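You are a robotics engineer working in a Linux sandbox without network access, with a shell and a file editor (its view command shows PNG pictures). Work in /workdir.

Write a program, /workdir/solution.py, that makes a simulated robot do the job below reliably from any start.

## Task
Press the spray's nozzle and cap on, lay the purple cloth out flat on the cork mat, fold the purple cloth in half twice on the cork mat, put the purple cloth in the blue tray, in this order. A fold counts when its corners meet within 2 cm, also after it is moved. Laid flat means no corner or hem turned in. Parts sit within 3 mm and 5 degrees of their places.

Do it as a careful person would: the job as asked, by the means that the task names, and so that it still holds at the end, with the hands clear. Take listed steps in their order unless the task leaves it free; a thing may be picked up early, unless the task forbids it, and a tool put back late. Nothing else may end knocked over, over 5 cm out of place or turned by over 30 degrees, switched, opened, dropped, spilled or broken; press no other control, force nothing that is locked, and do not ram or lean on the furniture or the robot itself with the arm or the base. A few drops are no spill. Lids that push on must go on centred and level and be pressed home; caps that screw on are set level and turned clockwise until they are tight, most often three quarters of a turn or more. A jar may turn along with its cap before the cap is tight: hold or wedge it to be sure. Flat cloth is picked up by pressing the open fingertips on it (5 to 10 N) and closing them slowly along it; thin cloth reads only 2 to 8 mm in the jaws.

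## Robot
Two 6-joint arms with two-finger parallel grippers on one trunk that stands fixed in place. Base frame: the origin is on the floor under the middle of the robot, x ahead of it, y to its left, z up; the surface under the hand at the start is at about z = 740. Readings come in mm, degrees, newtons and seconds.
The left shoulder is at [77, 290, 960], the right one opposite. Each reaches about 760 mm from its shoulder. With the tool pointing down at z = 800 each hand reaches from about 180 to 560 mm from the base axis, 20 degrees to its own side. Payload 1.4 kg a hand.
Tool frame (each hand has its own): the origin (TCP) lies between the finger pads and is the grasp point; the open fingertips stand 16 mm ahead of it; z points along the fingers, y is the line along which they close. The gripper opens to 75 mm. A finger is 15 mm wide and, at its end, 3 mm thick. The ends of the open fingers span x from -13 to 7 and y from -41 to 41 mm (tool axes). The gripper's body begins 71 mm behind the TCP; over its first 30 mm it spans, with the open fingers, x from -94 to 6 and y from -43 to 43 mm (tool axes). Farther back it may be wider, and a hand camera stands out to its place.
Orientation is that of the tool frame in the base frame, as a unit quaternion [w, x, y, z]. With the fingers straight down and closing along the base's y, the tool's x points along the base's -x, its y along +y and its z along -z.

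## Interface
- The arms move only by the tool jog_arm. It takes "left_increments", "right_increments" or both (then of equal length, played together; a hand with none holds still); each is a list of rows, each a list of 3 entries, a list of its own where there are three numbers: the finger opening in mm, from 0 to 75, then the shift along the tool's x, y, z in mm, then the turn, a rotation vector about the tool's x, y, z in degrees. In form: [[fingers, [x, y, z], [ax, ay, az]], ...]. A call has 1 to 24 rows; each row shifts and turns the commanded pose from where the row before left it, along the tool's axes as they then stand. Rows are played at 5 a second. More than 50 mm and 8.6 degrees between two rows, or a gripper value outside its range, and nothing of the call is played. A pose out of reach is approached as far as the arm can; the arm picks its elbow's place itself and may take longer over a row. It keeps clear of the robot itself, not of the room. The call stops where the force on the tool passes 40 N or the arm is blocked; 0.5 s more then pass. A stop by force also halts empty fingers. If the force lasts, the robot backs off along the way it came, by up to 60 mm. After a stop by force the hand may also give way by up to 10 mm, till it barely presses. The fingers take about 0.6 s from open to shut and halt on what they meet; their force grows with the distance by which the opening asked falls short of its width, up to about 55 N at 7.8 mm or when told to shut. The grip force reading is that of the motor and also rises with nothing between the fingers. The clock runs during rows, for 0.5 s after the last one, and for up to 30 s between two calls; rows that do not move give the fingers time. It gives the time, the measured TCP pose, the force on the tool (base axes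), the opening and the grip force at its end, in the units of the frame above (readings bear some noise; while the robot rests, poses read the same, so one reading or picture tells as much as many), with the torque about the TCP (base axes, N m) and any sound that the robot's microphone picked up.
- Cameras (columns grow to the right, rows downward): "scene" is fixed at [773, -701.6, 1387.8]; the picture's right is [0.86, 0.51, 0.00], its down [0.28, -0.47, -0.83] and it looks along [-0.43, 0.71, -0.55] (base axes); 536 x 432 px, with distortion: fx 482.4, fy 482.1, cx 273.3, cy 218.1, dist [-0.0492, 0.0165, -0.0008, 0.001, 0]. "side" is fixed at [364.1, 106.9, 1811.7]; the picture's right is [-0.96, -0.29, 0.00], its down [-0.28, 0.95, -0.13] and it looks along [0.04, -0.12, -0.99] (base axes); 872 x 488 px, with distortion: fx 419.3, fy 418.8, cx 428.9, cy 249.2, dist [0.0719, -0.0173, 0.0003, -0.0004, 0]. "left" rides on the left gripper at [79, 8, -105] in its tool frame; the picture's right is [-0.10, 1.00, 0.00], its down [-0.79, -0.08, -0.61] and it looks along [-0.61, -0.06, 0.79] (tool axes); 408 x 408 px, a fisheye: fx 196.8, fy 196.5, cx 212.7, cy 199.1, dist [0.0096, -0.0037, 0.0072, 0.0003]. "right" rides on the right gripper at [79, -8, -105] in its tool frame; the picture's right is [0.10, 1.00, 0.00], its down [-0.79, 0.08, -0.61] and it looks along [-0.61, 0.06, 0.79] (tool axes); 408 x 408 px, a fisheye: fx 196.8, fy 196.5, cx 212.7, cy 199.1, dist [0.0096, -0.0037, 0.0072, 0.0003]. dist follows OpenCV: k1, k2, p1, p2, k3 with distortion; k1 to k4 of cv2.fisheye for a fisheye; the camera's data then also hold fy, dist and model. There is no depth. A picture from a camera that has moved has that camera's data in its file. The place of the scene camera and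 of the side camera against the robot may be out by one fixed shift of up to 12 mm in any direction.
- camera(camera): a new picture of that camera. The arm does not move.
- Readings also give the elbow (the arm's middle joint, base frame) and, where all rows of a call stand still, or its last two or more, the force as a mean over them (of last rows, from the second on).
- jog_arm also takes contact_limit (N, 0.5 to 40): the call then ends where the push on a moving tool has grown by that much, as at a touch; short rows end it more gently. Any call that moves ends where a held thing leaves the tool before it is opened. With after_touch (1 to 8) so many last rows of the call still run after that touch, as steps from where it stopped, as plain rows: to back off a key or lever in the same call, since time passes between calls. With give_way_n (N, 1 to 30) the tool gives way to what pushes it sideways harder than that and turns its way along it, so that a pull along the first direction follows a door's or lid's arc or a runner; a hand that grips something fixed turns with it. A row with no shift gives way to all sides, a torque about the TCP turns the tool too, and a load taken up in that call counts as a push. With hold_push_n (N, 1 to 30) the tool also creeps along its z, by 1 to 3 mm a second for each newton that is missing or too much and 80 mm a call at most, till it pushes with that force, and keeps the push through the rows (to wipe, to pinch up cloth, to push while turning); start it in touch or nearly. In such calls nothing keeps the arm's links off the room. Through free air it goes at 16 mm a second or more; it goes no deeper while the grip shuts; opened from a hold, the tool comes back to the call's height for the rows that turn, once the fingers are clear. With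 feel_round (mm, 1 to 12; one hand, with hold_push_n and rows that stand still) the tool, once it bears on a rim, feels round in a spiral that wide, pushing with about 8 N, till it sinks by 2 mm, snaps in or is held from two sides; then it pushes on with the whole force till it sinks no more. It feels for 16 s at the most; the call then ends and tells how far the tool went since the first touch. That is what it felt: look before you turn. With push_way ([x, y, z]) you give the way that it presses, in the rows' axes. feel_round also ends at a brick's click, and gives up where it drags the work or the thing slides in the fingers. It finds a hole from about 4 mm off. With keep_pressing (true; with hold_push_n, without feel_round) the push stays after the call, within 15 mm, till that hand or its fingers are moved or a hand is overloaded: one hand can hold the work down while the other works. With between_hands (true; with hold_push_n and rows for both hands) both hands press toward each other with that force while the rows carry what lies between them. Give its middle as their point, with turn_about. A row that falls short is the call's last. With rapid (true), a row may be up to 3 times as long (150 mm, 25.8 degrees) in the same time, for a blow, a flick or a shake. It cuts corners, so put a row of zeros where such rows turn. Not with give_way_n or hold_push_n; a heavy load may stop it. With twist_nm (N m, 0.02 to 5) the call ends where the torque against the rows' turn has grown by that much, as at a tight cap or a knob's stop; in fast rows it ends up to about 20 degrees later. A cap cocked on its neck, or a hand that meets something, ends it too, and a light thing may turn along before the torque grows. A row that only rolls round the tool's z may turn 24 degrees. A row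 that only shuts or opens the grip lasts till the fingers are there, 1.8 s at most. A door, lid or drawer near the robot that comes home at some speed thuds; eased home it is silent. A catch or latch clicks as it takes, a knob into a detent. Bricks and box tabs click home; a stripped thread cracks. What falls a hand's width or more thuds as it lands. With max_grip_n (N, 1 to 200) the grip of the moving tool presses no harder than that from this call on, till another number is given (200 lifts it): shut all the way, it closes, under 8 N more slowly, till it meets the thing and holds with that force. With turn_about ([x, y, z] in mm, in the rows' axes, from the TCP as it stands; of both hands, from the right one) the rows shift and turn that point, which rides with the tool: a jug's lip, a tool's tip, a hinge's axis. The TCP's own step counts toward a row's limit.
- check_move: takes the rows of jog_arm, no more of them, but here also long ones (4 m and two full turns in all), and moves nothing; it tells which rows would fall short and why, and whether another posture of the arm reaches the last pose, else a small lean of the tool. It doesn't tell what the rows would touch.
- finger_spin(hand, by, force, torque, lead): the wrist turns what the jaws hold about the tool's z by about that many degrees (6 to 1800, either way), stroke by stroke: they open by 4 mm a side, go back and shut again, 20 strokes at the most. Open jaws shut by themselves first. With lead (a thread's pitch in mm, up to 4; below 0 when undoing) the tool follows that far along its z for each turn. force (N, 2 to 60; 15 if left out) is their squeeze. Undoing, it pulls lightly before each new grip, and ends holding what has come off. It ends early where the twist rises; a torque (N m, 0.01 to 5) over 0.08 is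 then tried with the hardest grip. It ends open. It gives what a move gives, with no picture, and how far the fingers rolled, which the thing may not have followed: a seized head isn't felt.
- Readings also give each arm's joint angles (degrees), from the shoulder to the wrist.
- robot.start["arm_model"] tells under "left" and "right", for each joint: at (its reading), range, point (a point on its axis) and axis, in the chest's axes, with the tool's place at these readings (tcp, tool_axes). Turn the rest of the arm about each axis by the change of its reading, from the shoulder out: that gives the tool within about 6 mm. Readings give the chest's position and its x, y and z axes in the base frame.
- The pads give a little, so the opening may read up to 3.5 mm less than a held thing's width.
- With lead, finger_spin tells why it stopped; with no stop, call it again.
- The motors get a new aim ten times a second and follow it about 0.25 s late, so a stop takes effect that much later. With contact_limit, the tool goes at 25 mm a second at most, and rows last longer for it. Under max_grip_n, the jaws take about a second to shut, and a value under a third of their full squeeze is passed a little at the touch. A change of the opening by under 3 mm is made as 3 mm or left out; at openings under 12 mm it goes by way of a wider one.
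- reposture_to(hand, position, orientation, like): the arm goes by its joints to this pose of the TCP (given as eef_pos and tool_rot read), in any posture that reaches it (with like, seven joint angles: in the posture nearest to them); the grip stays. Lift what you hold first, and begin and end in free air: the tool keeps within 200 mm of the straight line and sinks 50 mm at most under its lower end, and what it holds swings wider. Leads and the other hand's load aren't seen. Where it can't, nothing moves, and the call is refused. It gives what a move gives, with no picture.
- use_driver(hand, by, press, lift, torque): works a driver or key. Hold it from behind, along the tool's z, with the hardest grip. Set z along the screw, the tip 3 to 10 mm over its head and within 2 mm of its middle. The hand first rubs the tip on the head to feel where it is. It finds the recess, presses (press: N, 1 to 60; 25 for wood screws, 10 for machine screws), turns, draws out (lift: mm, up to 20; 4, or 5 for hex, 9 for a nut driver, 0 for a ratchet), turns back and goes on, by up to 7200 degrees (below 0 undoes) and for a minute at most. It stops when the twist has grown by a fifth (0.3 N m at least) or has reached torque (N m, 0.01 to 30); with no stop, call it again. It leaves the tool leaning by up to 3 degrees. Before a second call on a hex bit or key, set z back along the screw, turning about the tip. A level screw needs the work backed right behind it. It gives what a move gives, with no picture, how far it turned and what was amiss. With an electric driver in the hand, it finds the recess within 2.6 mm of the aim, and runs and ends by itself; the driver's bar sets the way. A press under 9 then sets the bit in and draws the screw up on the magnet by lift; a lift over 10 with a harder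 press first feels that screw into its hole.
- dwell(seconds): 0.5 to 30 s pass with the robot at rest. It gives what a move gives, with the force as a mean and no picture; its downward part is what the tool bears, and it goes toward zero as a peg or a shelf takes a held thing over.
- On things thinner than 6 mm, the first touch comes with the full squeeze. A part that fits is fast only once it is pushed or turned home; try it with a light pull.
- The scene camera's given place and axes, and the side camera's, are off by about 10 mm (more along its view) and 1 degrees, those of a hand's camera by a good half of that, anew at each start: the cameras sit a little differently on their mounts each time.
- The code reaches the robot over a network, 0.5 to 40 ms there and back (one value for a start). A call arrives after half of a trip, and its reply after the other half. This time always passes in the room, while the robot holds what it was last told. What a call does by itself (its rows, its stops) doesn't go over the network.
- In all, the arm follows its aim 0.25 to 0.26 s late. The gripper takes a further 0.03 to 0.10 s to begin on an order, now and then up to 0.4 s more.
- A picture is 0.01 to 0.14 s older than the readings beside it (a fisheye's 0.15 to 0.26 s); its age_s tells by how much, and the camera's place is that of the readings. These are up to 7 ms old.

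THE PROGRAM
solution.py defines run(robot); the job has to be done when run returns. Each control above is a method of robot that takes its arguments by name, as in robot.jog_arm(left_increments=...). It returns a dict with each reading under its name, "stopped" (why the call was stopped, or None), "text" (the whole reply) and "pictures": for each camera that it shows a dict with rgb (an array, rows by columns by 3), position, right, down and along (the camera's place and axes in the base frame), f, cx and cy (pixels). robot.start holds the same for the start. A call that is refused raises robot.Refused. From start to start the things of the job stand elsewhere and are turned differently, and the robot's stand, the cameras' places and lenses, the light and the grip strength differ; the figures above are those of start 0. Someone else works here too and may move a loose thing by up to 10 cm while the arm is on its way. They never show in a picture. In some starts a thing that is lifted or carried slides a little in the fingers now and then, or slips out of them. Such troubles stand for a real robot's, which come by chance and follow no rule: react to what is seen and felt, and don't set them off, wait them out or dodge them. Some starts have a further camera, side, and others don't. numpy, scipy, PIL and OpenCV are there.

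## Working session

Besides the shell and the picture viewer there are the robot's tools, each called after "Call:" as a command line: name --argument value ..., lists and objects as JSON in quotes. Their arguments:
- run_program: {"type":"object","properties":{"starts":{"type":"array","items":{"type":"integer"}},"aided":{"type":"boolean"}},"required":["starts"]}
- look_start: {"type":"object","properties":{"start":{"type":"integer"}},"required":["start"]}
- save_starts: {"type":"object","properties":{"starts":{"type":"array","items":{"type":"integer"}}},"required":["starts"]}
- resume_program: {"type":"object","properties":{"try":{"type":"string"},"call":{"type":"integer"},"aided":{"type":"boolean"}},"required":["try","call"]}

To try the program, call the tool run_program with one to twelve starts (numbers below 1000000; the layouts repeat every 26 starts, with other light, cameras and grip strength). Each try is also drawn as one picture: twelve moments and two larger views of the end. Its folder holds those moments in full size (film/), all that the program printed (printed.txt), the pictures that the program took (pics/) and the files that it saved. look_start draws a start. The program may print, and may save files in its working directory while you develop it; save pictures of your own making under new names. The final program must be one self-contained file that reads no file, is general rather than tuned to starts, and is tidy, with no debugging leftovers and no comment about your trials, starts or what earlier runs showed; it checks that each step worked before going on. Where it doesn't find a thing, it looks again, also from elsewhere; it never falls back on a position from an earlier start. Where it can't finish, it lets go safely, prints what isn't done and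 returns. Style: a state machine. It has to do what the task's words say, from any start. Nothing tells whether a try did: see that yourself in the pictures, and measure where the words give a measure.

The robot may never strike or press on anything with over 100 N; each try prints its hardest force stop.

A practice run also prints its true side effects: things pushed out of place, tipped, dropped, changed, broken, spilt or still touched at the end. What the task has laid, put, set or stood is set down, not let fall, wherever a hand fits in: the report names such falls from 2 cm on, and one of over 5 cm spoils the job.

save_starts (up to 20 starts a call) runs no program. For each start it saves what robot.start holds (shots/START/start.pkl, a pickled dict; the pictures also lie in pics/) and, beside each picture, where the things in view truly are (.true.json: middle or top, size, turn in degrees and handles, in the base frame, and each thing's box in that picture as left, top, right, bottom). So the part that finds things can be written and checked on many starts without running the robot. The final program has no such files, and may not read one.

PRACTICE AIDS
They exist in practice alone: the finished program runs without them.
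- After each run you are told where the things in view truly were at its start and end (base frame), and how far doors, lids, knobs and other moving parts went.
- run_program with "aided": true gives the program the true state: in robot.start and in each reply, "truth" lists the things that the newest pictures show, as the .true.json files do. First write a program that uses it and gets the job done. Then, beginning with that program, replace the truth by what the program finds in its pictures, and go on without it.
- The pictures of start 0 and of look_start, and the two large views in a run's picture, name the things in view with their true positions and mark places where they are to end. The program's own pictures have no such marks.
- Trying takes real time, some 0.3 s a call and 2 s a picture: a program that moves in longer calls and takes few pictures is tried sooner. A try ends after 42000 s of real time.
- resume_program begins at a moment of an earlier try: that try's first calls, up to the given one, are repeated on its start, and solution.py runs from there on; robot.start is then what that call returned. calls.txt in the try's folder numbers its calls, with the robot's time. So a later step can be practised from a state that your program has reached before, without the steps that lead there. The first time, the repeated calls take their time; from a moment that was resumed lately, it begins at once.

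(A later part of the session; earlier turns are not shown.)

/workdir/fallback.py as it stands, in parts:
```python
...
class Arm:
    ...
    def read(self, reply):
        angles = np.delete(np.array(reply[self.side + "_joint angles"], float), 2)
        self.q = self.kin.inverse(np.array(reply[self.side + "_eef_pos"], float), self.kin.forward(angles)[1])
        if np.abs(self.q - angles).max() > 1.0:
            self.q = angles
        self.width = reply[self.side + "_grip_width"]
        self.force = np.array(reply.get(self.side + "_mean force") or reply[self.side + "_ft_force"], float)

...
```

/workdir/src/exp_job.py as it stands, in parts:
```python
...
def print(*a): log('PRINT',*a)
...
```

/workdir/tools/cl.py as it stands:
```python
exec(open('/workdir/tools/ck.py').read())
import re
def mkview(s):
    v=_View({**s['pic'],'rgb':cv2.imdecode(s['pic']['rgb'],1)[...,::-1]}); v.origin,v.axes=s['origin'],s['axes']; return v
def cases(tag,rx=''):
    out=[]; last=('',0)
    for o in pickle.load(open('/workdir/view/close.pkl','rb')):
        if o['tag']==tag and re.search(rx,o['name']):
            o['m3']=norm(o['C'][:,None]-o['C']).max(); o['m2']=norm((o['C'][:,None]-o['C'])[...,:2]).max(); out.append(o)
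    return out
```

```bash
cd /workdir && sed -n 1,205p src/fold.py
```

```text
# ---------------------------------------------------------------- folding and stowing
# For a fold, corners are taken by their edges, led over an arc and laid on the other corners.

class Hold:
    """A corner of the cloth, from which one edge runs along a way and the other to a side.

    To take it, one finger pins the cloth at a depth and an inset while the other rakes the edge that lies across the way toward it.
    The hand's yaw is chosen so that it can afterwards come back by a turn."""

    OUTSIDE = 10.0

    def __init__(self, corner, way, side, depth, inset=14.0, turn=0.0):
        self.corner, self.way, self.side = corner, way, side
        self.depth, self.inset, self.turn = depth, inset, turn

    @classmethod
    def on(cls, quad, way, side, *place):
        """The hold at that corner of a quadrangle whose edges run nearest to a way and a side."""
        axis = np.abs(unit(quad.ways) @ way).argmax() % 2
        line = unit(quad.ways[axis] - quad.ways[axis + 2])
        way = line * np.sign(line @ way)
        side = np.cross(UP, way) * np.sign(np.cross(UP, way) @ side)
        return cls(quad.corners[(quad.corners @ (way + side)).argmin()], way, side, *place)

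    @property
    def pin(self):
        return self.corner + self.way * self.depth + self.side * self.inset

    def grid(self, onward, aside, z=MAT_Z + 2.0):
        """Points at distances from the corner; rows run along the way."""
        return at_height(self.corner, z) + onward[:, None, None] * self.way + aside[None, :, None] * self.side

    def sight(self, views, sideways=True, reach=70.0):
        """Put the corner where views show it, within reach of where it was taken to be."""
        steps = np.arange(-reach, reach + 20.0)
        grid = self.grid(steps, steps)
        cloth, ground = (np.max([view.sample(kind(view.image), grid) for view in views], axis=0) for kind in (purple, bare))
        patches = blobs(ndimage.binary_opening((cloth > 0.5) & (ground < 0.5), iterations=2), 400)
        if not patches:
            raise Failed("the cloth's corner is not to be seen")
        cells = np.argwhere(patches[0])
        tip, edges = cells[cells.sum(1).argmin()], []
        for axis in (0, 1):
            lines = np.arange(tip[1 - axis] + 6, min(tip[1 - axis] + 30, len(steps)))
            edges.append(np.median(patches[0].argmax(axis)[lines]) if len(lines) else tip[axis])
        onward, aside = (tip + edges) / 2.0 + steps[0] - 0.5
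        self.corner = self.corner + onward * self.way + aside * self.side * sideways
        tag(views[-1], 'corner'); log('   corner', ints([onward, aside]), at_corner(self))


def rake_postures(holds):
    """Postures with level jaws that close along the holds' ways."""
    tilts = np.arange(-35.0, 56.0, 2.5)
    options = {arm: np.vstack([tool_axes(np.full_like(tilts, heading(hold.way) + turn), tilts) for turn in (-90.0, 90.0)])
               for arm, hold in holds.items()}
    yaws = {arm: heading(-options[arm][..., 0]) for arm in holds}
    spots = {arm: hold.pin - hold.way * hold.depth * 0.7 for arm, hold in holds.items()}
    costs = {arm: np.tile((tilts - 12.0) ** 2 / 40.0, 2) + 0.2 * np.abs(wrap(yaws[arm] - outward(arm, hold.pin)))
             + 1000.0 * (np.abs(wrap(yaws[arm] - hold.turn + arm.kin.sign * 25.0)) > 105.0)
             + 1000.0 * (arm.rig.tray.beside(spots[arm]) < 28.0) for arm, hold in holds.items()}
    return spots, *best_postures(spots, options, costs, (0.0, 60.0))


def slide(rig, holds, postures, openings, push, clear, dip, leads):
    """Press the fingertips down from a clear height, one on each pin, and slide the other, a dip lower, through openings.

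    The hand leads against the finger's friction, and presses less where the jaws are nearly shut."""
    def pose(arm, opening, height, ahead=0.0, share=1.0):
        way = holds[arm].way
        axes = from_rotvec(np.cross(way, UP) * np.degrees(share * dip / max(opening, 16.0))) @ postures[arm]
        return tip_pose(holds[arm].pin + way * (ahead - opening / 2.0) + UP * (height - dip / 2.0), axes)

    def command(arm, goal, force):
        give = arm.kin.deflection(arm.q, arm.LINK_GIVE + arm.MOTOR_GIVE) * -force
        (point, axes), (aim, aim_axes) = hovers[arm], arm.aimed
        return goal[0] + aim - point + give[:3], from_rotvec(give[3:]) @ aim_axes @ axes.T @ goal[1]

    hovers = {arm: pose(arm, openings[0], clear) for arm in holds}
    rig.play({arm: path(arm.aimed, hovers[arm], 15.0) + [None] for arm in holds}, dict.fromkeys(holds, openings[:1]))
    for _ in range(2):
        settle(rig, hovers)
    rows = [(openings[0], height, 0.0, 1.0, 0.0) for height in np.arange(clear - 7.0, 3.0, -7.0)]
    rows += [(openings[0], 2.0, 0.0, 1.0, push * share) for share in (0.0, 0.5, 1.0, 1.0, 1.0)]
    for k, opening in enumerate(openings[1:]):
        share = np.interp(opening, (4.0, 16.0), (0.25, 1.0))
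        rows.append((opening, 2.0, leads[0] * min(k + 1, 3) * share + leads[1] * min(k + 1, 6) / 6.0, share, push * share))
    rows += rows[-1:] * 3
    poses, done = {arm: [command(arm, pose(arm, *row[:4]), row[4]) for row in rows] for arm in holds}, 0
    while done < len(rows):
        done += slip_row(rig.play({arm: poses[arm][done:] for arm in holds}, dict.fromkeys(holds, [row[0] for row in rows[done:]]),
                                  exact=True, max_grip_n=200.0)) or len(rows)
    log('   rake', [(arm.side[0], h.depth, yt(postures[arm]), ints(rot(2, -heading(h.way)) @ (tip_of(arm.pose) - h.pin)), arm.width, round(arm.force[2])) for arm, h in holds.items()])


def take(rig, seen, holds, layers=1):
    """Look at corners from close by, take them and lift them a little. A hand that gets nothing tries again, farther in."""
    empty = holds
    for views in (seen.views, [], []):
        spots, postures, cost = rake_postures(empty)
        if cost > 1000.0:
            raise Failed("the cloth's corners are out of reach")
        for arm, view in hover(rig, seen, spots, postures).items():
            holds[arm].sight(views + [view], bool(views), 28.0 if views else 45.0)
        openings = np.linspace(max(hold.depth for hold in empty.values()) + Hold.OUTSIDE, SHUT, 10)
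        slide(rig, empty, postures, openings, PAR['pushes'][layers - 1], 14.0, (1.3, PAR['dip2'])[layers - 1], PAR['leads'][layers - 1])
        rig.play({arm: path(arm.pose, (arm.point + UP * 14.0 + hold.way * PAR['slack'][layers - 1], arm.axes)) for arm, hold in empty.items()})
        held('taken', holds)
        empty = {arm: hold for arm, hold in holds.items() if arm not in holding(rig)}
        if not empty:
            return
        for arm, hold in empty.items():
            arm.fingers(30.0, 3)
            hold.depth += 4.0
    raise Failed("the fingers did not get the cloth")


def let_fall(rig, ways, opening, heights, sweep=0.0):
    """Open the jaws forward along ways, level them, and sweep on, so that the rear finger lays the held edges over.

    The heights, over the mat, are that of the sweep and the least for the front finger."""
    plans = {}
    for arm, way in ways.items():
        start, first = tip_of(arm.aimed), arm.aimed[1]
        front = first[:, 1] * np.sign(first[:, 1] @ way)
        lean = -np.degrees(np.arcsin(front[2]))
        rows = [(width, 0.0, 0.0) for width in np.linspace(SHUT, opening, 5)[1:]] + [(opening, share, 0.0) for share in (0.25, 0.5, 0.75, 1.0)]
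        rows += [(opening, 1.0, onward) for onward in np.linspace(0.0, sweep, 7)[1:]] * (sweep > 0.0)
        plans[arm] = []
        for width, share, onward in rows:
            turn = leaning(np.eye(3), way, -share * np.clip(lean, 0.0, 33.0))
            reach = turn @ front * width
            rear = max(start[2] + share * (MAT_Z + heights[0] - start[2]) * (sweep > 0.0), MAT_Z + heights[1] - reach[2])
            plans[arm].append(tip_pose(at_height(start, rear) + way * onward + reach / 2.0, turn @ first))
    rig.play(plans, dict.fromkeys(ways, [row[0] for row in rows]))
    rise(rig, list(ways), UP * 50.0)


def put_back(rig, arm, hold):
    """Lay a corner down where it was taken."""
    rig.play({arm: path(arm.aimed, tip_pose(hold.pin + UP * 10.0, arm.aimed[1]), 12.0)})
    let_fall(rig, {arm: -hold.way}, 24.0, (0.0, 0.0))
    lying('put', {arm: hold})


def take_pair(rig, seen, hold):
    """Take two corners that lie on each other with the right hand. The left hand's camera shows if the lower one stays behind."""
    arm = rig.right
    for _ in range(3):
        take(rig, seen, {arm: hold}, 2)
        rise(rig, [arm], UP * 30.0 + hold.way * PAR['slack'][2])
        glide(rig, {rig.left: (hold.corner + vec(-60.0, 200.0, 190.0), tool_axes(-50.0, 15.0))})
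        view, spots = rig.left.glimpse(), hold.grid(np.arange(14.0, 36.0), np.arange(6.0, 26.0))
        cloth, ground = (np.mean(view.sample(kind(view.image), spots) > 0.5) for kind in (purple, bare))
        lying('far', {arm: Hold.on(Quad(seen), -hold.way, hold.side, 0.)}, False); tag(view, 'under'); log('   under', round(float(cloth), 2), round(float(ground), 2)); held('lifted', {arm: hold})
        if arm in holding(rig) and arm.width > PAR['two'] and ground >= cloth:
            return
        put_back(rig, arm, hold)
        hold.depth += PAR['more2']
    raise Failed("the fingers did not get both layers")


def leaning(axes, way, degrees):
    """A posture leaned so that the hand's body leads along a way."""
    return from_rotvec(np.cross(UP, way) * degrees) @ axes


def lay_on(rig, goals, tips, opening, heights, sweep):
    """Bring the fingertips exactly to points before the goals, and let the held corners fall on these."""
    settle(rig, {arm: tip_pose(tip, arm.aimed[1]) for arm, tip in tips.items()})
    lying('down', goals, False)
    let_fall(rig, {arm: -goal.way for arm, goal in goals.items()}, opening, heights, sweep)
    lying('laid', goals, False)


def fold_away(rig, holds, goals, pull):
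    """Draw the cloth nearer by its held near corners, and lay these on the far ones."""
    def go(starts, ends, stages, step=16.0):
        """Stages are shares of the ways from starts to ends, heights and leans."""
        carry(rig, {arm: [starts[arm] + (ends[arm] - starts[arm]) * share + UP * height for share, height, _ in stages] for arm in holds},
              {arm: [leaning(postures[arm], -back, lean) for *_, lean in stages] for arm in holds}, step)

    def ends():
        return {arm: goal.pin + goal.way * PAR['back1'] - goal.side * PAR['out1'][arm is rig.right] for arm, goal in goals.items()}

    postures = {arm: tool_axes(heading(-arm.axes[:, 0]), 12.0) for arm in holds}
    first = {arm: at_height(tip_of(arm.pose), MAT_Z) for arm in holds}
    back = -sum(hold.way for hold in holds.values()) / 2.0
    level = np.clip(min(point[0] for point in first.values()) - 235.0, 0.0, pull)
    starts, top = {arm: point + back * level for arm, point in first.items()}, max(22.0, np.sqrt((pull - level) * 330.0))
    go(first, starts, [(0.03, 22.0, 0.0), (0.35, 22.0, 0.0), (0.7, 22.0, 0.0), (1.0, 22.0, 0.0), (1.0, top, 0.0)], 14.0)
    for goal in goals.values():
        goal.corner = goal.corner + back * max(pull - 15.0, 0.0)
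    held('pulled', holds); lying('far', goals, False)
    go(starts, ends(), [(share, max(height, top * (share < 0.45)), 0.0) for share, height in PAR['arc1'][0]])
    for arm, goal in goals.items():
        goal.sight([arm.glimpse()])
    go(starts, ends(), PAR['down1'], 10.0)
    lay_on(rig, goals, {arm: end + UP * PAR['down1'][-1][1] for arm, end in ends().items()}, *PAR['fall1'])


def fold_across(rig, hold, goal):
    """Lay the held end of the once folded cloth on its other end.
```

```bash
cd /workdir && awk '/STATE fold_first/{p=1} p{print} /STATE (take_end|open_strip)/{p=0}' runs/140_start72/dev.txt | cut -c1-230 | head -64
```

```text
[570] STATE fold_first 675.9
[574]    hover left (-91, 12) 0.0
[576]    hover right (88, 12) 0.0
[576]    corner [3,-2] 2:[2,-2,1]
[576]    corner [4,2] 3:[1,0,2]
[580]    rake [('l', 21.0, (-91, 12), '[-8,-1,3]', 1.2, 12), ('r', 21.0, (88, 12), '[2,1,3]', 2.2, 4)]
[582]     taken l w1.2 (-91, 13, 0) 2:[-1,-5,4] r w2.2 (87, 13, -2) 3:[-2,-4,-3]
[584]     pulled l w1.2 (-92, 13, 0) 2:[1,-6,5] r w2.2 (87, 13, 0) 3:[0,-4,-2]
[585]     far l w1.2 (-92, 13, 0) 1:[5,24,10] r w2.2 (87, 13, 0) 0:[26,-13,4]
[588]    corner [-1,25] 1:[8,0,10]
[590]    corner [24,-13] 0:[3,0,4]
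[593]     down l w1.2 (-88, 11, -15) 1:[8,1,11] 2:[15,11,15] r w2.5 (84, 11, 15) 0:[2,0,1] 3:[18,7,10]
[596]     laid l w22.0 (-91, 12, 0) 1:[5,-4,8] 2:[-27,8,10] r w21.7 (86, 13, 0) 0:[3,0,4] 3:[-4,12,11]
[596]    GOALS [[445.27, 169.18, -1.0, 0.03, -0.03, -1.0], [419.36, -113.09, -1.0, 0.03, 0.03, 1.0]]
[596] STATE check_first 711.0
[601]    QUAD fold1 area 0.52 sides [151.4 286.  166.3 303.4] gaps [ 4.8 13.4  7.4  6.5] wob 10.1
[601]    TRUE fold1 0.53 top 758.0 sides [288.  34. 266.  16.] z [ 4.  8. 10. 11.]
[601]    MISS1 [[1,2],[0,3]] ['[-31,13,-2]', '[-7,-12,-7]']
[601] PRINT the first fold's corners do not meet: laying it out again
[601] STATE open_strip 715.5
[749] STATE fold_first 971.5
[753]    hover left (-87, 12) 0.0
[755]    hover right (92, 12) 0.0
[755]    corner [0,1] 2:[0,-1,5]
[755]    corner [4,2] 3:[5,1,1]
[759]    rake [('l', 21.0, (-87, 12), '[-4,1,2]', 7.1, 6), ('r', 21.0, (92, 12), '[-4,-1,1]', 5.6, 5)]
[761]     taken l w1.6 (-86, 12, 1) 2:[-1,-11,8] r w1.6 (91, 12, -1) 3:[-1,-3,1]
[763]     pulled l w1.6 (-86, 13, 0) 2:[1,-11,8] r w1.6 (92, 13, 0) 3:[0,-4,2]
[764]     far l w1.6 (-86, 13, 0) 1:[8,24,15] r w1.6 (92, 13, 0) 0:[8,-7,8]
[767]    corner [1,24] 1:[9,0,15]
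[769]    corner [9,-6] 0:[2,-1,8]
[772]     down l w1.6 (-83, 11, -14) 1:[10,1,16] 2:[15,4,19] r w1.6 (88, 1, 15) 0:[3,-3,7] 3:[18,6,13]
[775]     laid l w21.7 (-86, 13, 0) 1:[13,-4,14] 2:[5,-2,13] r w21.7 (88, 2, 0) 0:[2,-3,6] 3:[19,3,12]
[775]    GOALS [[426.75, 152.63, -1.0, -0.04, 0.04, -1.0], [436.45, -124.46, -1.0, -0.04, -0.04, 1.0]]
[775] STATE check_first 1006.4
[780]    QUAD fold1 area 0.49 sides [146.3 294.4 146.7 298.1] gaps [3.9 7.1 7.3 3.4] wob 5.2
[780]    TRUE fold1 0.51 top 757.0 sides [285.   8. 277.  19.] z [ 6. 14. 13. 12.]
[780]    MISS1 [[1,2],[0,3]] ['[-8,2,1]', '[17,-5,-6]']
[780]    APART1 
[780] STATE take_end 1010.6
[1055] STATE fold_first 1446.5
[1059]    hover left (-96, 12) 0.0
[1061]    hover right (83, 12) 0.0
[1061]    corner [4,0] 3:[-1,1,10]
[1061]    corner [3,8] 2:[1,-1,1]
[1065]    rake [('l', 21.0, (-96, 12), '[1,1,1]', 1.9, 2), ('r', 21.0, (83, 12), '[-5,-2,0]', 5.6, 7)]
[1067]     taken l w1.9 (-95, 13, 2) 3:[-1,2,15] r w2.2 (82, 11, 0) 2:[-2,-13,0]
[1069]     pulled l w1.9 (-96, 13, 1) 3:[0,2,15] r w2.2 (83, 13, 0) 2:[-1,-14,0]
[1070]     far l w1.9 (-96, 13, 1) 0:[24,-7,13] r w2.2 (83, 13, 0) 1:[18,13,5]
[1073]    corner [22,-6] 0:[4,-2,13]
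[1075]    corner [18,10] 1:[0,3,5]
[1078]     down l w1.9 (-92, 12, -14) 0:[1,-2,1] 3:[12,19,26] r w2.2 (79, 11, 14) 1:[0,6,6] 2:[17,-2,13]
[1081]     laid l w22.0 (-95, 13, 1) 0:[1,-2,1] 3:[-34,5,1] r w22.3 (82, 13, 0) 1:[-1,1,1] 2:[-8,-2,16]
[1081]    GOALS [[424.18, 186.15, -0.99, 0.1, -0.1, -0.99], [402.08, -101.16, -0.99, 0.1, 0.1, 0.99]]
[1081] STATE check_first 1481.2
[1086]    QUAD fold1 area 0.5 sides [150.5 290.9 152.3 296.6] gaps [6.6 5.3 5.8 5.8] wob 4.7
[1086]    TRUE fold1 0.51 top 763.0 sides [290.  17. 286.  36.] z [ 1.  1. 16.  1.]
[1086]    MISS1 [[0,3],[1,2]] ['[-34,11,0]', '[-7,4,-15]']
[1086]    APART1 
[1086] STATE take_end 1485.7
[1227] STATE fold_first 1687.4
[1231]    hover left (-86, 12) 0.0
[1233]    hover right (93, 12) 0.0
[1233]    corner [2,8] 0:[0,-1,1]
```

```bash
cd /workdir && sed -n 205,283p src/fold.py; python3 tools/calls.py 140_start72 592 596 | cut -c1-260; cat tools/calls.py | head -20; ls runs/140_start72 | head -20; grep -n "fall1\|down1" src/exp_base.py src/exp_fold3.py | cut -c1-250
```

```text
    The hand swings low and wide about the loose end of the new crease, so that the rest of the flap rolls over after it.
    A stage is the hand's bearing from there, its height, its distance against that at the start, and its turn, lean and added tilt."""
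    arm = rig.right
    start, end = at_height(tip_of(arm.pose), MAT_Z), goal.pin + goal.way * PAR['back2'] - goal.side * PAR['out2']
    first, middle = np.degrees(np.arcsin(-arm.axes[2, 0])), (start + end) / 2.0
    leans = np.arange(PAR['lean2'], -11.0, -5.0)
    last = np.array([leaning(tool_axes(heading(hold.way) + 90.0, first - 15.0), hold.way, lean) for lean in leans])
    most = leans[(strain(arm, *tip_pose(end + UP * PAR['arc2'][-1][1], last)) + np.arange(len(leans)) * 10.0).argmin()]
    log('   lean', most)
    points, postures = [], []
    for bearing, height, share, turn, lean, tilt in PAR['arc2']:
        level = np.sqrt(share ** 2 - (max(height - 14.0, 0.0) / norm(start - middle)) ** 2)
        points.append(middle + rot(2, bearing) @ (start - middle) * level + UP * height)
        postures.append(rot(2, turn) @ leaning(tool_axes(heading(hold.way) + 90.0, first + tilt), hold.way, min(lean, most)))
    carry(rig, {arm: points}, {arm: postures}, 13.0)
    both('arc', arm, hold, goal, postures[-1])
    lay_on(rig, {arm: goal}, {arm: points[-1]}, *PAR['fall2'])


def over_tray(rig, sights):
    """Views by the left hand's camera from places (x, y from the mat's middle) and yaws, one after the other."""
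    for x, y, yaw in sights:
        pose = vec(min(rig.mat.centre[0], 500.0) + x, rig.mat.centre[1] + y, 1000.0), tool_axes(yaw, 35.0)
        glide(rig, {rig.left: pose, rig.right: home(rig.right)}, {rig.left: [OPEN]})
        yield rig.left.look()


def find_tray(rig):
    """Place the tray by the left hand's camera and the fixed ones, from as many places as it takes."""
    views = [view for view in map(rig.look, rig.fixed) if view.placed]
    for view in over_tray(rig, [(0.0, 260.0, 15.0), (-60.0, 300.0, 0.0), (20.0, 150.0, 40.0)]):
        views.append(view)
        tray = Tray.find([view], rig.mat) or Tray.find(views, rig.mat)
        if tray is not None:
            return tray
    raise Failed("the tray is not to be seen")


def take_apex(rig, seen, arm):
    """Take the twice folded cloth by the corner where its creases meet. Returns the way that this corner points."""
    corner, inside, outside = Hold.on(Quad(seen), along(0.0), along(-90.0), 0.0), 24.0, 16.0
    way = -unit(corner.way + corner.side)
    apex = seen.points[(seen.points @ way).argmax()]
    _, postures, cost = rake_postures({arm: Hold(apex, -way, corner.side, inside, 0.0, 70.0)})
    if cost > 1000.0:
        raise Failed("the folded cloth is out of reach")
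    tips = {arm: apex - way * (inside - outside) / 2.0}
    hover(rig, seen, tips, postures)
    lower(rig, tips, postures, inside + outside, 26.0, 2)
    stack('before', arm)
    stroke(rig, {arm: -way * ((inside + outside) / 2.0 + PAR['lead3'])}, (inside + outside, SHUT), 8.0)
    check_grip(rig, [arm], inside + outside)
    stack('rake', arm)
    return way


def tow(rig, arm, way):
    """Draw the folded cloth by its apex over the tray's corner, and lay it down inside.

    It trails in line with its diagonal, so that no layer is pulled askew. Returns the bearing that its loose corners end at."""
    start, stages = tip_of(arm.aimed), []
    for x, y, z in PAR['track']:
        stages.append(at_height(rig.tray.centre, MAT_Z) + rig.tray.axes @ vec(min(x, 746.0 - rig.tray.centre[0]), y, z))
    track = np.array(waypoints([start, start + along(heading(way) - 50.0) * 40.0 + UP * 22.0] + stages, 5.0))
    turns = [heading(way)]
    for step in np.diff(track, axis=0):
        turns.append(turns[-1] + np.degrees(np.cross(along(turns[-1]), step)[2] / 125.0))
    yaws = np.maximum(np.array(turns) - 90.0, np.interp(rig.tray.local(track)[:, 1], *PAR['yaws']))
    tilts = np.clip((norm((track - arm.kin.base)[:, :2]) - 470.0) / 4.2, 12.0, 52.0)
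    wishes = np.array([tool_axes(yaw, tilt) @ rot(2, yaw + 90.0 - turn) for yaw, tilt, turn in zip(yaws, tilts, turns)])
    picks = np.arange(len(track))[::-8][::-1]
    log('   turns', ints(np.array(turns)[picks]), ints(yaws[picks]))
    for part in np.split(picks, np.searchsorted(rig.tray.local(track[picks])[:, 1], PAR['parts'])):
        carry(rig, {arm: track[part]}, {arm: wishes[part]}, 14.0)
        stack('tow', arm, wishes[part[-1]])
    let_fall(rig, {arm: along(90.0)}, *PAR['fall3'])
    stack('free', arm)
    return turns[-1] - 180.0
592 706.1 {'l': 2, 'r': 2} ('l', [431, 142, 770], [22, 52, 78, 58, 73, -71], 1.2, [-2, 1, 0]) ('r', [405, -107, 771], [27, 49, 83, 54, 72, -62], 2.5, [-3, 0, 1])  
594 709.4 {'l': 14, 'r': 14} ('l', [462, 140, 770], [22, 45, 90, 39, 77, -70], 22.0, [-2, 1, 1]) ('r', [436, -108, 772], [28, 43, 94, 36, 79, -61], 21.7, [-2, -1, 1])  
595 711.0 {'l': 5, 'r': 5} ('l', [462, 140, 816], [22, 41, 86, 48, 77, -70], 22.0, [0, 0, -1]) ('r', [438, -110, 818], [27, 38, 91, 44, 78, -61], 21.7, [0, 0, 0])  
import pickle,sys,numpy as np
st,calls=pickle.load(open(f'runs/{sys.argv[1]}/calls.pkl','rb'))
for n,name,k,r in calls:
    if int(sys.argv[2])<=n<=int(sys.argv[3]):
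        print(n,r['t'],{a[0]:len(b) if isinstance(b,list) else b for a,b in k.items()},*[(s[0],np.round(r[s+'_eef_pos']).astype(int).tolist(),np.round(np.delete(r[s+'_joint angles'],2)).astype(int).tolist(),r[s+'_grip_width'],np.round(r[s+'_ft_force']).astype(int).tolist()) for s in ('left','right') if s+'_increments' in k],(r.get('stopped') or '')[:70],r.get('heard') or '')
calls.pkl
calls.txt
dev.txt
film
film.png
pics
printed.txt
shots.pkl
solution.py
top_0483.png
top_0500.png
top_0537.png
top_0570.png
top_0601.png
top_0629.png
top_0659.png
top_0690.png
top_0718.png
top_0749.png
top_0780.png
src/exp_fold3.py:53:PAR.update(fall1=(22.,(9.,5.),24.),fall2=(18.,(11.,8.),28.),fall3=(20.,(0.,5.)))
src/exp_fold3.py:130:    if 'sw1' in PAR: PAR['fall1']=(22.,(9.,5.),PAR['sw1'])
src/exp_fold3.py:134:PAR.update(arc1=ARC1['low'],hx=12.,h2=15.,half=(146.,146.),early2=0.,fall0=(22.,(9.,5.),(20.,20.)),fall1=(22.,(9.,5.),8.),fall2=(18.,(12.,8.),-2.),
```

```bash
cd /workdir && cat > tools/drag.py <<'E'
import re,glob,sys
import numpy as np
for run in sys.argv[1:]:
  for d in sorted(glob.glob(f'runs/{run}_start*')):
    L=open(d+'/dev.txt').read().split('\n'); st=None; out={'l':[],'r':[]}
    for l in L:
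        if 'STATE' in l: st=l.split()[2]
        if st!='fold_first': continue
        if ' rake [' in l:
            rk={m[0]:(int(m[1]),int(m[2])) for m in re.findall(r"\('(\w)', [\d.]+, \([^)]*\), '\[-?\d+,-?\d+,(-?\d+)\]', [\d.]+, (-?\d+)\)",l)}
        for tag in ('down','laid'):
            if f'  {tag} l w' in l:
                v=[np.array(eval(x)) for x in re.findall(r'\d:(\[[^\]]*\])',l)]
                if tag=='down': dn=v
                elif len(v)==4 and len(dn)==4:
                    for k,h in enumerate('lr'):
                        a=dn[2*k:2*k+2]; b=v[2*k:2*k+2]; j=int(np.argmax([abs(b[i][0]-a[i][0])+.3*a[i][0] for i in (0,1)]))
                        out[h].append(f"{a[j][0]}>{b[j][0]}(z{rk.get(h,(9,9))[0]})")
    print(d[5:].replace('_start','/'),'L',' '.join(out['l']),' | R',' '.join(out['r']))
E
tools/py tools/drag.py 138 139 140
```

```text
138/37 L   | R 
139/0 L 18>-26(z0) 28>15(z2) 19>-7(z1)  | R 19>-7(z0) 21>-21(z1) 21>14(z2)
139/1 L 27>-1(z2) 22>19(z3)  | R 14>9(z9) 22>16(z1)
139/10 L 17>7(z1) 20>8(z1)  | R 21>4(z0) 26>19(z2)
139/13 L 19>5(z2) 21>17(z3) 19>18(z1) 19>5(z3)  | R 19>-2(z2) 16>4(z2) 18>-2(z1) 15>7(z1)
139/17 L 23>-16(z1) 20>3(z2) 22>15(z1)  | R 20>2(z2) 23>2(z2) 17>-8(z2)
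139/18 L 16>8(z2) 20>9(z1) 21>8(z1) 19>30(z1)  | R 20>3(z2) 19>10(z1) 19>5(z1) 18>-26(z1)
139/2 L 19>14(z9)  | R 35>16(z3)
139/21 L 25>3(z2) 21>14(z2) 23>17(z2) 24>11(z2) 21>9(z1)  | R 23>12(z1) 21>12(z1) 21>25(z1) 17>7(z1) 17>21(z2)
139/23 L 24>8(z1) 19>13(z1) 25>7(z2) 19>5(z1)  | R 14>9(z9) 17>-20(z1) 20>12(z9) 16>8(z1)
139/3 L 20>-4(z1) 18>4(z1) 19>6(z3) 13>13(z9) 19>11(z2) 17>11(z2)  | R 19>8(z2) 18>6(z2) 21>7(z2) 22>15(z1) 16>-6(z1) 19>7(z2)
139/5 L 18>18(z2) 18>9(z2)  | R 24>8(z1) 19>15(z1)
139/6 L 19>19(z2) 17>5(z1) 22>22(z1) 16>6(z1)  | R 15>10(z1) 9>12(z1) 18>61(z9) 16>10(z2)
140/54 L 13>-4(z2) 18>-12(z1) 16>-23(z1)  | R 25>14(z2) 15>-30(z1) 17>2(z1)
140/56 L 22>11(z4)  | R 21>15(z9)
140/59 L 20>5(z2) 14>-5(z4) 15>-10(z1) 14>-2(z1)  | R 17>6(z9) 12>73(z2) 15>-21(z2) 12>4(z2)
140/60 L 18>-2(z9) 17>-14(z4) 17>32(z1) 20>-15(z1) 15>-17(z1)  | R 25>7(z1) 16>-4(z1) 5>-1(z2) 16>12(z9) 18>10(z2)
140/61 L 20>9(z1) 19>1(z2) 16>8(z1) 18>6(z1) 17>6(z1)  | R 18>17(z1) 16>7(z2) 17>9(z1) 20>4(z1) 18>12(z1)
140/63 L   | R 
140/64 L 17>8(z1) 16>-3(z5) 13>-9(z2) 15>-25(z9) 13>-6(z2) 16>8(z2)  | R 15>12(z0) 13>4(z2) 18>23(z1) 21>-12(z1) 18>-1(z1) 9>3(z1)
140/66 L 18>-5(z2) 20>7(z1) 19>2(z1)  | R 18>2(z1) 15>11(z2) 17>2(z1)
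140/71 L   | R 
140/72 L 15>-27(z3) 15>5(z2) 12>-34(z1) 16>26(z0) 5>-30(z1)  | R 18>-4(z3) 18>19(z1) 17>-8(z0) 18>19(z2) 17>-8(z1)
140/74 L 17>1(z3)  | R 17>8(z3)
140/76 L 11>-3(z1) 14>2(z1) 16>13(z4)  | R 14>-19(z1) 16>14(z2) 15>-9(z3)
```

```bash
cd /workdir; for r in 126 127 128 129 130 131 132 133 134 135 136 137; do f=$(ls -d runs/${r}_start* 2>/dev/null | head -1); [ -n "$f" ] && echo "$r $(ls -d runs/${r}_start* | wc -l) $(tail -1 $f/solution.py | cut -c1-260)"; done; tools/py tools/drag.py 131 132 133 134 135 136 137 2>&1 | grep '>' | sed 's/(z[0-9-]*)//g' | cut -c1-200
```

```text
126 1 NOSPRAY=1;TMAX=2000;NOREC=1;FORCE='trial';PAR['o']=dict(depth=22.,drag=10.,on=4.)
127 1 NOSPRAY=1;TMAX=2000;NOREC=1;FORCE='trial';PAR['o']=dict(depth=22.,drag=10.,on=4.)
128 1 NOSPRAY=1;TMAX=2000;NOREC=1;FORCE='trial';PAR['o']=dict(depth=22.,drag=10.,on=4.)
129 1 NOSPRAY=1;TMAX=2000;NOREC=1;FORCE='trial';PAR['o']=dict(depth=22.,drag=10.,on=4.)
130 1 NOSPRAY=1;TMAX=2000;NOREC=1;FORCE='trial';PAR['o']=dict(depth=22.,drag=10.,on=4.)
131 1         job.stand_down(reason)
132 1 NOSPRAY=1;TMAX=2000;NOREC=1;FORCE='trial';PAR['o']=dict(depth=36.,inset=14.,pics=1)
133 1 NOSPRAY=1;TMAX=2000;NOREC=1;FORCE='trial';PAR['sites']=[('r','l')];PAR['o']=dict(depth=36.,inset=14.,pics=1,shove=6.)
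134 1 NOSPRAY=1;TMAX=2000;NOREC=1;FORCE='trial';PAR['o']=dict(depth=36.,inset=14.,pics=1)
135 1 NOSPRAY=1;TMAX=2000;NOREC=1;FORCE='trial';PAR['o']=dict(depth=38.,inset=14.,pics=1,over=5.)
136 1 NOSPRAY=1;TMAX=2000;NOREC=1;FORCE='trial';PAR['o']=dict(depth=38.,inset=14.,pics=1,over=5.)
137 1 NOSPRAY=1;TMAX=2000;NOREC=1;FORCE='trial';PAR['o']=dict(depth=20.,inset=18.,pics=1,on=4.)
  File "/workdir/tools/drag.py", line 5, in <module>
```

```bash
cd /workdir && grep -n "ARC1=\|track\|yaws=\|parts=" src/exp_base.py src/exp_fold3.py | cut -c1-420; for d in runs/140_start*; do awk -v s=${d#runs/140_start} '/MISS1/{m=$4" "$5} /  lean /{l=$3} /APART /{a=$3} /PILE measured/{print s,$1,m,"lean",l,"est",a,$5,$7,$8,$9,"max",$13}' $d/dev.txt; done | tr -d "'" | cut -c1-150
```

```text
src/exp_fold3.py:111:PAR.update(track=CORNER,yaws=((-150.,20.,70.),(-60.,-20.,0.)),parts=(-130.,-10.),depth4=24.,less=(-8.,4.,16.,28.))
src/exp_fold3.py:117:PAR.update(out1=(3.,7.),overs=(14.,16.),tilt5=10.,past=6.,push5=3.,yaws=((-200.,-20.,70.),(-60.,-22.,0.)),track=[(-230,-215,24),(-150,-146,52),(-70,-70,52),(24,22,40),(22,78,30)])
src/exp_fold3.py:125:PAR.update(out1=(-4.,14.),overs=(7.,4.),depth2=22.,inset2=18.,arc2=ARC['fast'],track=TRACK['line'])
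src/exp_fold3.py:129:    if what=='stow' and 'tr' in PAR: PAR['track']=TRACK[PAR['tr']]
src/exp_fold3.py:133:ARC1=dict(high=([(.04,35.),(.22,70.),(.46,112.),(.66,92.)],[(.8,60.),(.92,28.)]),low=([(.04,35.),(.2,64.),(.38,78.),(.54,64.)],[(.7,30.),(.8,14.)]))
54 [591] [[-7,5,-1], [13,-2,-3]] lean 40.0 est [33,36] 25 [2,25,10] [4,9,21] [-3,2,2] max 26
54 [1195] [[-29,9,-3], [-2,3,-16]] lean 40.0 est None 47 [-5,-208,10] B-C [11,5,12] max 
56 [611] [[1,-2,-2], [13,-8,-8]] lean 10.0 est [28,30] 20 [2,-4,12] [-9,-16,0] [0,7,8] max 25
59 [679] [[0,5,0], [1,-9,-11]] lean 40.0 est [38,39] 39 [-5,4,3] [-2,-5,3] [8,18,10] max 26
59 [1002] [[-13,24,-3], [-23,-3,-6]] lean 40.0 est [45,46] 27 [21,15,19] [45,5,8] [42,18,0] max 45
60 [674] [[-19,15,-7], [-6,-9,-4]] lean 0.0 est None 43 [-14,-256,11] B-C [17,17,2] max 
60 [1286] [[-26,9,8], [15,-13,-12]] lean 0.0 est [43,44] 26 [-18,-9,7] [-10,-19,8] [-5,5,17] max 26
61 [438] [[8,5,-10], [17,-6,-12]] lean 40.0 est [28,29] 26 [-10,19,25] [-2,3,9] [-9,1,8] max 32
61 [748] [[0,15,-13], [0,-1,-2]] lean 40.0 est [16,18] 23 [-8,-8,12] [0,-2,2] [-2,-1,1] max 16
61 [769] [[0,15,-13], [0,-1,-2]] lean 40.0 est [12,14] 23 [-7,-8,8] [1,-3,2] [-2,-1,1] max 13
61 [804] [[0,15,-13], [0,-1,-2]] lean 40.0 est [18,20] 24 [-16,6,10] [-9,1,1] [-5,2,1] max 20
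61 [949] [[7,4,-7], [-6,-2,1]] lean 40.0 est [21,26] 30 [1,11,7] [-5,-5,2] [2,2,0] max 17
61 [970] [[7,4,-7], [-6,-2,1]] lean 40.0 est [29,30] 30 [1,10,7] [-6,-5,2] [2,2,1] max 17
61 [1116] [[5,-1,-9], [-1,4,-10]] lean 40.0 est [20,23] 21 [5,8,14] [3,0,8] [0,-4,6] max 16
61 [1137] [[5,-1,-9], [-1,4,-10]] lean 40.0 est [17,18] 21 [6,7,11] [3,0,5] [0,-3,4] max 14
61 [1172] [[5,-1,-9], [-1,4,-10]] lean 40.0 est [15,17] 21 [2,-2,13] [-2,-3,6] [-5,0,5] max 13
61 [1340] [[2,2,1], [17,6,0]] lean 40.0 est [32,32] 32 [13,-14,16] [7,-29,5] [-14,-2,1] max 33
64 [610] [[1,6,3], [11,10,-1]] lean 10.0 est [29,30] 34 [-15,18,26] [1,-4,6] [-9,-10,2] max 37
64 [851] [[-13,13,-7], [3,8,1]] lean 10.0 est [19,26] 43 [-16,13,7] [-52,127,0] [-4,-7,-1] max 142
64 [872] [[-13,13,-7], [3,8,1]] lean 10.0 est [21,28] 43 [-15,13,7] [-52,127,1] [-4,-7,0] max 142
66 [514] [[-7,9,-13], [4,4,-4]] lean 40.0 est [26,31] 22 [-13,5,21] [3,-2,9] [4,-3,5] max 25
66 [957] [[0,5,-5], [6,-11,-8]] lean 40.0 est [14,23] 24 [-5,7,22] [4,-4,8] [-5,10,7] max 23
66 [978] [[0,5,-5], [6,-11,-8]] lean 40.0 est [20,24] 19 [1,0,18] [2,-5,6] [-3,10,4] max 18
72 [813] [[-8,2,1], [17,-5,-6]] lean 15.0 est [5,9] 28 [4,0,5] [5,-4,3] [-15,5,6] max 22
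72 [834] [[-8,2,1], [17,-5,-6]] lean 15.0 est [7,10] 28 [5,0,4] [5,-5,2] [-15,6,5] max 23
72 [869] [[-8,2,1], [17,-5,-6]] lean 15.0 est [11,17] 24 [3,-4,1] [-5,-1,2] [2,17,4] max 21
74 [524] [[2,10,-3], [4,3,0]] lean 35.0 est [39,43] 26 [14,24,3] [13,-4,-1] [-4,-5,1] max 34
76 [634] [[-6,4,3], [-20,-11,-1]] lean 30.0 est [17,18] 28 [16,23,7] [26,12,9] [19,9,4] max 30
76 [655] [[-6,4,3], [-20,-11,-1]] lean 30.0 est [17,19] 28 [16,23,6] [26,12,7] [19,9,3] max 29
76 [690] [[-6,4,3], [-20,-11,-1]] lean 30.0 est [15,17] 26 [17,-11,7] [5,-16,7] [2,-11,3] max 21
76 [857] [[-2,5,-5], [8,-12,-11]] lean 40.0 est [11,14] 32 [3,9,18] [4,4,18] [-7,12,10] max 20
76 [878] [[-2,5,-5], [8,-12,-11]] lean 40.0 est [18,19] 32 [5,8,8] [6,3,6] [-8,15,4] max 18
76 [912] [[-2,5,-5], [8,-12,-11]] lean 40.0 est [7,10] 23 [-3,5,5] [-6,0,3] [7,19,2] max 23
```

```bash
cd /workdir && cat runs/140_start*/dev.txt | grep -B6 "FAILED.*measured one\|FAILED.*left the fingers" | grep "DRAW\|tension\|FAILED" | cut -c1-170 | tail -40; grep -c "ease': -9" runs/140_start*/dev.txt | tr '\n' ' '; python3 - <<'E'
import re,glob,collections
S=collections.defaultdict(list)
for d in glob.glob('/workdir/runs/140_start*'):
    e=None;a0=None
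    for l in open(d+'/dev.txt'):
        if 'DRAW spread' in l: e=re.search(r'(-\d)\.0',l)[1]; kind='p'; fail=0
        if ' rake [' in l: kind='R'
        if 'FAILED' in l: fail=1+('left the' in l)
        m=re.search(r'QUAD look area ([\d.]+)',l)
        if m:
            a=float(m[1])
            if e: S[e,kind,'hi' if a0>.75 else 'lo'].append((a,fail==2))
            e=None;a0=a
import numpy as np
for k in sorted(S): v=np.array(S[k]); print(k,len(v),'slips',int(v[:,1].sum()),'median',np.median(v[:,0]),'>.945',(v[:,0]>.945).mean().round(2))
E
```

```text
[443]    tension 3.6 230 245
[444] FAILED the cloth was not carried all the way (it left the fingers)
[800] FAILED the cloth was not carried all the way (stopped in row 3 (left hand): the held thing left the tool; the commanded pose is now the measured one)
[982] FAILED the cloth was not carried all the way (stopped in row 9 (left hand): the held thing left the tool; the commanded pose is now the measured one)
[1183] DRAW spread {'ease': -3.0}
[1194] FAILED the cloth was not carried all the way (stopped in row 19 (right hand): the held thing left the tool; the commanded pose is now the measured one)
[533] FAILED the cloth was not carried all the way (stopped in row 12 (left hand): the held thing left the tool; the commanded pose is now the measured one)
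[1303] DRAW spread {'ease': -9.0}
[1305] FAILED stopped in row 1 (left hand): the arm was blocked (arm near the other arm); the commanded pose is now the measured one
[692] FAILED the cloth left the fingers
[1114]    tension 3.3 251 266
[1116] FAILED the cloth was not carried all the way (stopped in row 16 (left hand): the held thing left the tool; the commanded pose is now the measured one)
[1199] FAILED the cloth was not carried all the way (stopped in row 17 (right hand): the held thing left the tool; the commanded pose is now the measured one)
[941] DRAW spread {'ease': -3.0}
[952] FAILED the cloth was not carried all the way (it left the fingers)
runs/140_start54/dev.txt:10 runs/140_start56/dev.txt:13 runs/140_start59/dev.txt:7 runs/140_start60/dev.txt:11 runs/140_start61/dev.txt:8 runs/140_start63/dev.txt:0 runs/140_start64/dev.txt:5 runs/140_start66/dev.txt:11 runs/140_start71/dev.txt:0 runs/140_start72/dev.txt:3 runs/140_start74/dev.txt:14 runs/140_start76/dev.txt:8 ('-3', 'R', 'hi') 31 slips 1 median 0.94 >.945 0.48
('-3', 'R', 'lo') 39 slips 1 median 0.56 >.945 0.18
('-3', 'p', 'hi') 7 slips 2 median 0.8 >.945 0.0
('-3', 'p', 'lo') 25 slips 0 median 0.49 >.945 0.0
('-9', 'R', 'hi') 26 slips 3 median 0.945 >.945 0.5
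('-9', 'R', 'lo') 30 slips 1 median 0.6950000000000001 >.945 0.23
('-9', 'p', 'hi') 8 slips 0 median 0.875 >.945 0.25
('-9', 'p', 'lo') 25 slips 0 median 0.51 >.945 0.04
```

```bash
cd /workdir && cat tools/cz.py tools/pw.py; grep -n "^TRACK" -A2 src/exp_fold3.py | cut -c1-400; grep -n "inside\|PRINT" runs/140_start72/dev.txt | head -5 | cut -c1-200; grep -h "  inside" runs/139_*/dev.txt runs/140_*/dev.txt | uniq -f1 | cut -c1-120 | awk '!s[$3$4]++' | head -30
```

```text
# usage: cz.py RUNGLOB.. : collect close views into /workdir/view/close.pkl (list of dicts: name, tag, views, corners D A B C, quad)
exec(open('/workdir/tools/ck.py').read())
import re
out=pickle.load(open('/workdir/view/close.pkl','rb')) if os.path.exists('/workdir/view/close.pkl') else []
have={o['name'] for o in out}
for r in sys.argv[1:]:
  for d in sorted(glob.glob(f'/workdir/runs/{r}')):
    try: S,mat=shots(d.split('/')[-1])
    except Exception as e: print(d,'no shots'); continue
    prs=[(int(re.match(r'\[(\d+)',l)[1]),eval(re.search(r'MISS1 (\S+)',l)[1])) for l in open(d+'/dev.txt') if 'MISS1' in l]
    cur=None; sur=[]
    def slim(v): return dict(pic={**v.pic,'rgb':cv2.imencode('.png',v.bgr)[1]},origin=v.origin,axes=v.axes,tag=v.tag)
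    for v in S:
        t=v.tag or ''
        if t.startswith('survey_'):
            if cur: sur=[]
            cur=None; sur=sur[-1:]+[v]
        if t.startswith('close_') and v.fisheye:
            if cur is None:
                (D,A),(C,B)=[p for n,p in prs if n<=v.n][-1]
                cur=dict(name=d.split('/')[-1].replace('_start','/')+f':{v.n}',tag=t[6:],views=[],survey=[slim(s) for s in sur],C=tru(v,mat,'cloth','own_corners')[[D,A,B,C]],quad=v.mount[0],mount=v.mount)
                if cur['name'] not in have: out.append(cur)
            cur['views'].append(slim(v))
pickle.dump(out,open('/workdir/view/close.pkl','wb')); print(len(out),{t:sum(o['tag']==t for o in out) for t in {o['tag'] for o in out}})
# usage: pw.py tags 'PAR' 'PAR'.. : top-view estimates for parameter sets
exec(open('/workdir/tools/cl.py').read()); exec(open('/workdir/src/pile.py').read())
class Q: pass
K=sorted(sum((cases(t,os.environ.get('RX','')) for t in sys.argv[1].split(',')),[]),key=lambda o:o['m2']); K=[o for o in K if o['m2']<float(os.environ.get('MAX',30))]
for o in K:
    if 'mount' in o: o['h']=Hold(*o['mount'][:3],0.); o['v']=mkview(o['views'][0])
    else: q=Q(); q.corners=o['quad']; q.ways=np.roll(q.corners,-1,0)-q.corners; o['h']=Hold.on(q,along(90.),along(180.),0.); o['v']=mkview(o['views'][1])
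print(*['%2s'%o['name'][4:].split(':')[0][-2:] for o in K]);print(*['%2d'%o['m2'] for o in K]); print(*['%2d'%o['m3'] for o in K]); print()
B=dict(PAR)
for a in sys.argv[2:]:
    PAR.update(B); PAR.update(eval(f'dict({a})')); print(*['%2d'%eval(PAR.get('ex','spread'),Pile(o['v'],o['h'],750.).__dict__) for o in K],a)
124:TRACK=dict(kink=[(-230,-215,24),(-150,-146,52),(-70,-70,52),(24,22,40),(22,78,30)],line=[(-185,-228,26),(-128,-140,52),(-60,-38,52),(-10,35,42),(22,78,30)])
125-PAR.update(out1=(-4.,14.),overs=(7.,4.),depth2=22.,inset2=18.,arc2=ARC['fast'],track=TRACK['line'])
126-_draw=draw
362:[601] PRINT the first fold's corners do not meet: laying it out again
493:[865]    inside [112.7  96.5] [[-27,-95],[113,-32],[53,100],[-86,40]] -125
497:[869] PRINT the cloth does not lie folded in the tray: laying it out again
616:[1154] PRINT the first fold's corners do not meet: laying it out again
664:[1258] PRINT the first fold's corners do not meet: laying it out again
[301]    inside [88.3 90.7] [[-57,-92],[89,-39],[45,96],[-93,49]] -121
[584]    inside [113.8 101.5] [[-37,-91],[117,-28],[47,106],[-90,37]] -121
[594]    inside [113.7 102.2] [[-37,-91],[117,-28],[48,105],[-90,37]] -121
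[604]    inside [113.5 102.8] [[-38,-91],[116,-28],[48,105],[-91,38]] -121
[614]    inside [112.8 101.4] [[-37,-91],[116,-28],[48,106],[-91,37]] -121
[624]    inside [113.4  99.2] [[-37,-91],[116,-28],[48,105],[-90,37]] -121
[634]    inside [113.7 102.5] [[-37,-91],[117,-29],[49,105],[-90,37]] -121
[644]    inside [113.5  99.3] [[-38,-91],[117,-28],[48,105],[-90,37]] -121
[654]    inside [112.9  96.7] [[-37,-91],[116,-28],[49,104],[-91,38]] -121
[664]    inside [113.3 102.6] [[-37,-91],[117,-28],[47,105],[-90,37]] -121
[674]    inside [113.8 102.6] [[-37,-91],[116,-28],[48,106],[-90,37]] -121
[684]    inside [113.2 103.1] [[-37,-91],[116,-28],[47,106],[-90,37]] -121
[694]    inside [114.1 101.2] [[-37,-91],[116,-28],[48,106],[-90,37]] -121
[704]    inside [113.3  99.7] [[-37,-91],[116,-28],[48,105],[-91,37]] -121
[714]    inside [113.  101.6] [[-37,-91],[116,-29],[48,105],[-90,37]] -121
[724]    inside [113.7  99.1] [[-37,-91],[116,-28],[47,105],[-91,37]] -121
[734]    inside [113.5 101.1] [[-37,-91],[116,-28],[48,105],[-91,37]] -121
[744]    inside [113.4 101.4] [[-37,-91],[116,-28],[48,106],[-91,37]] -121
[754]    inside [113.5  98.5] [[-37,-92],[116,-28],[48,105],[-91,38]] -121
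[764]    inside [113.2 104.2] [[-37,-91],[116,-28],[48,106],[-90,38]] -121
[774]    inside [112.9 102.4] [[-37,-91],[116,-29],[48,106],[-90,37]] -121
[784]    inside [113.9 102.5] [[-37,-91],[116,-28],[48,106],[-91,37]] -121
[794]    inside [113.2  99.7] [[-37,-91],[116,-28],[48,105],[-91,38]] -121
[804]    inside [112.9 101.6] [[-37,-91],[116,-28],[47,105],[-90,37]] -121
[814]    inside [113.6  99.7] [[-37,-91],[116,-28],[48,105],[-90,37]] -121
[824]    inside [113.7 101.5] [[-37,-91],[116,-28],[48,106],[-90,37]] -121
[834]    inside [112.8 100.6] [[-38,-91],[117,-28],[47,105],[-90,37]] -121
[844]    inside [113.4 102.2] [[-37,-91],[116,-28],[47,105],[-91,37]] -121
[854]    inside [113.6  99.2] [[-37,-91],[116,-28],[48,105],[-90,37]] -121
[864]    inside [112.8 103. ] [[-37,-91],[116,-28],[47,106],[-91,37]] -121
```

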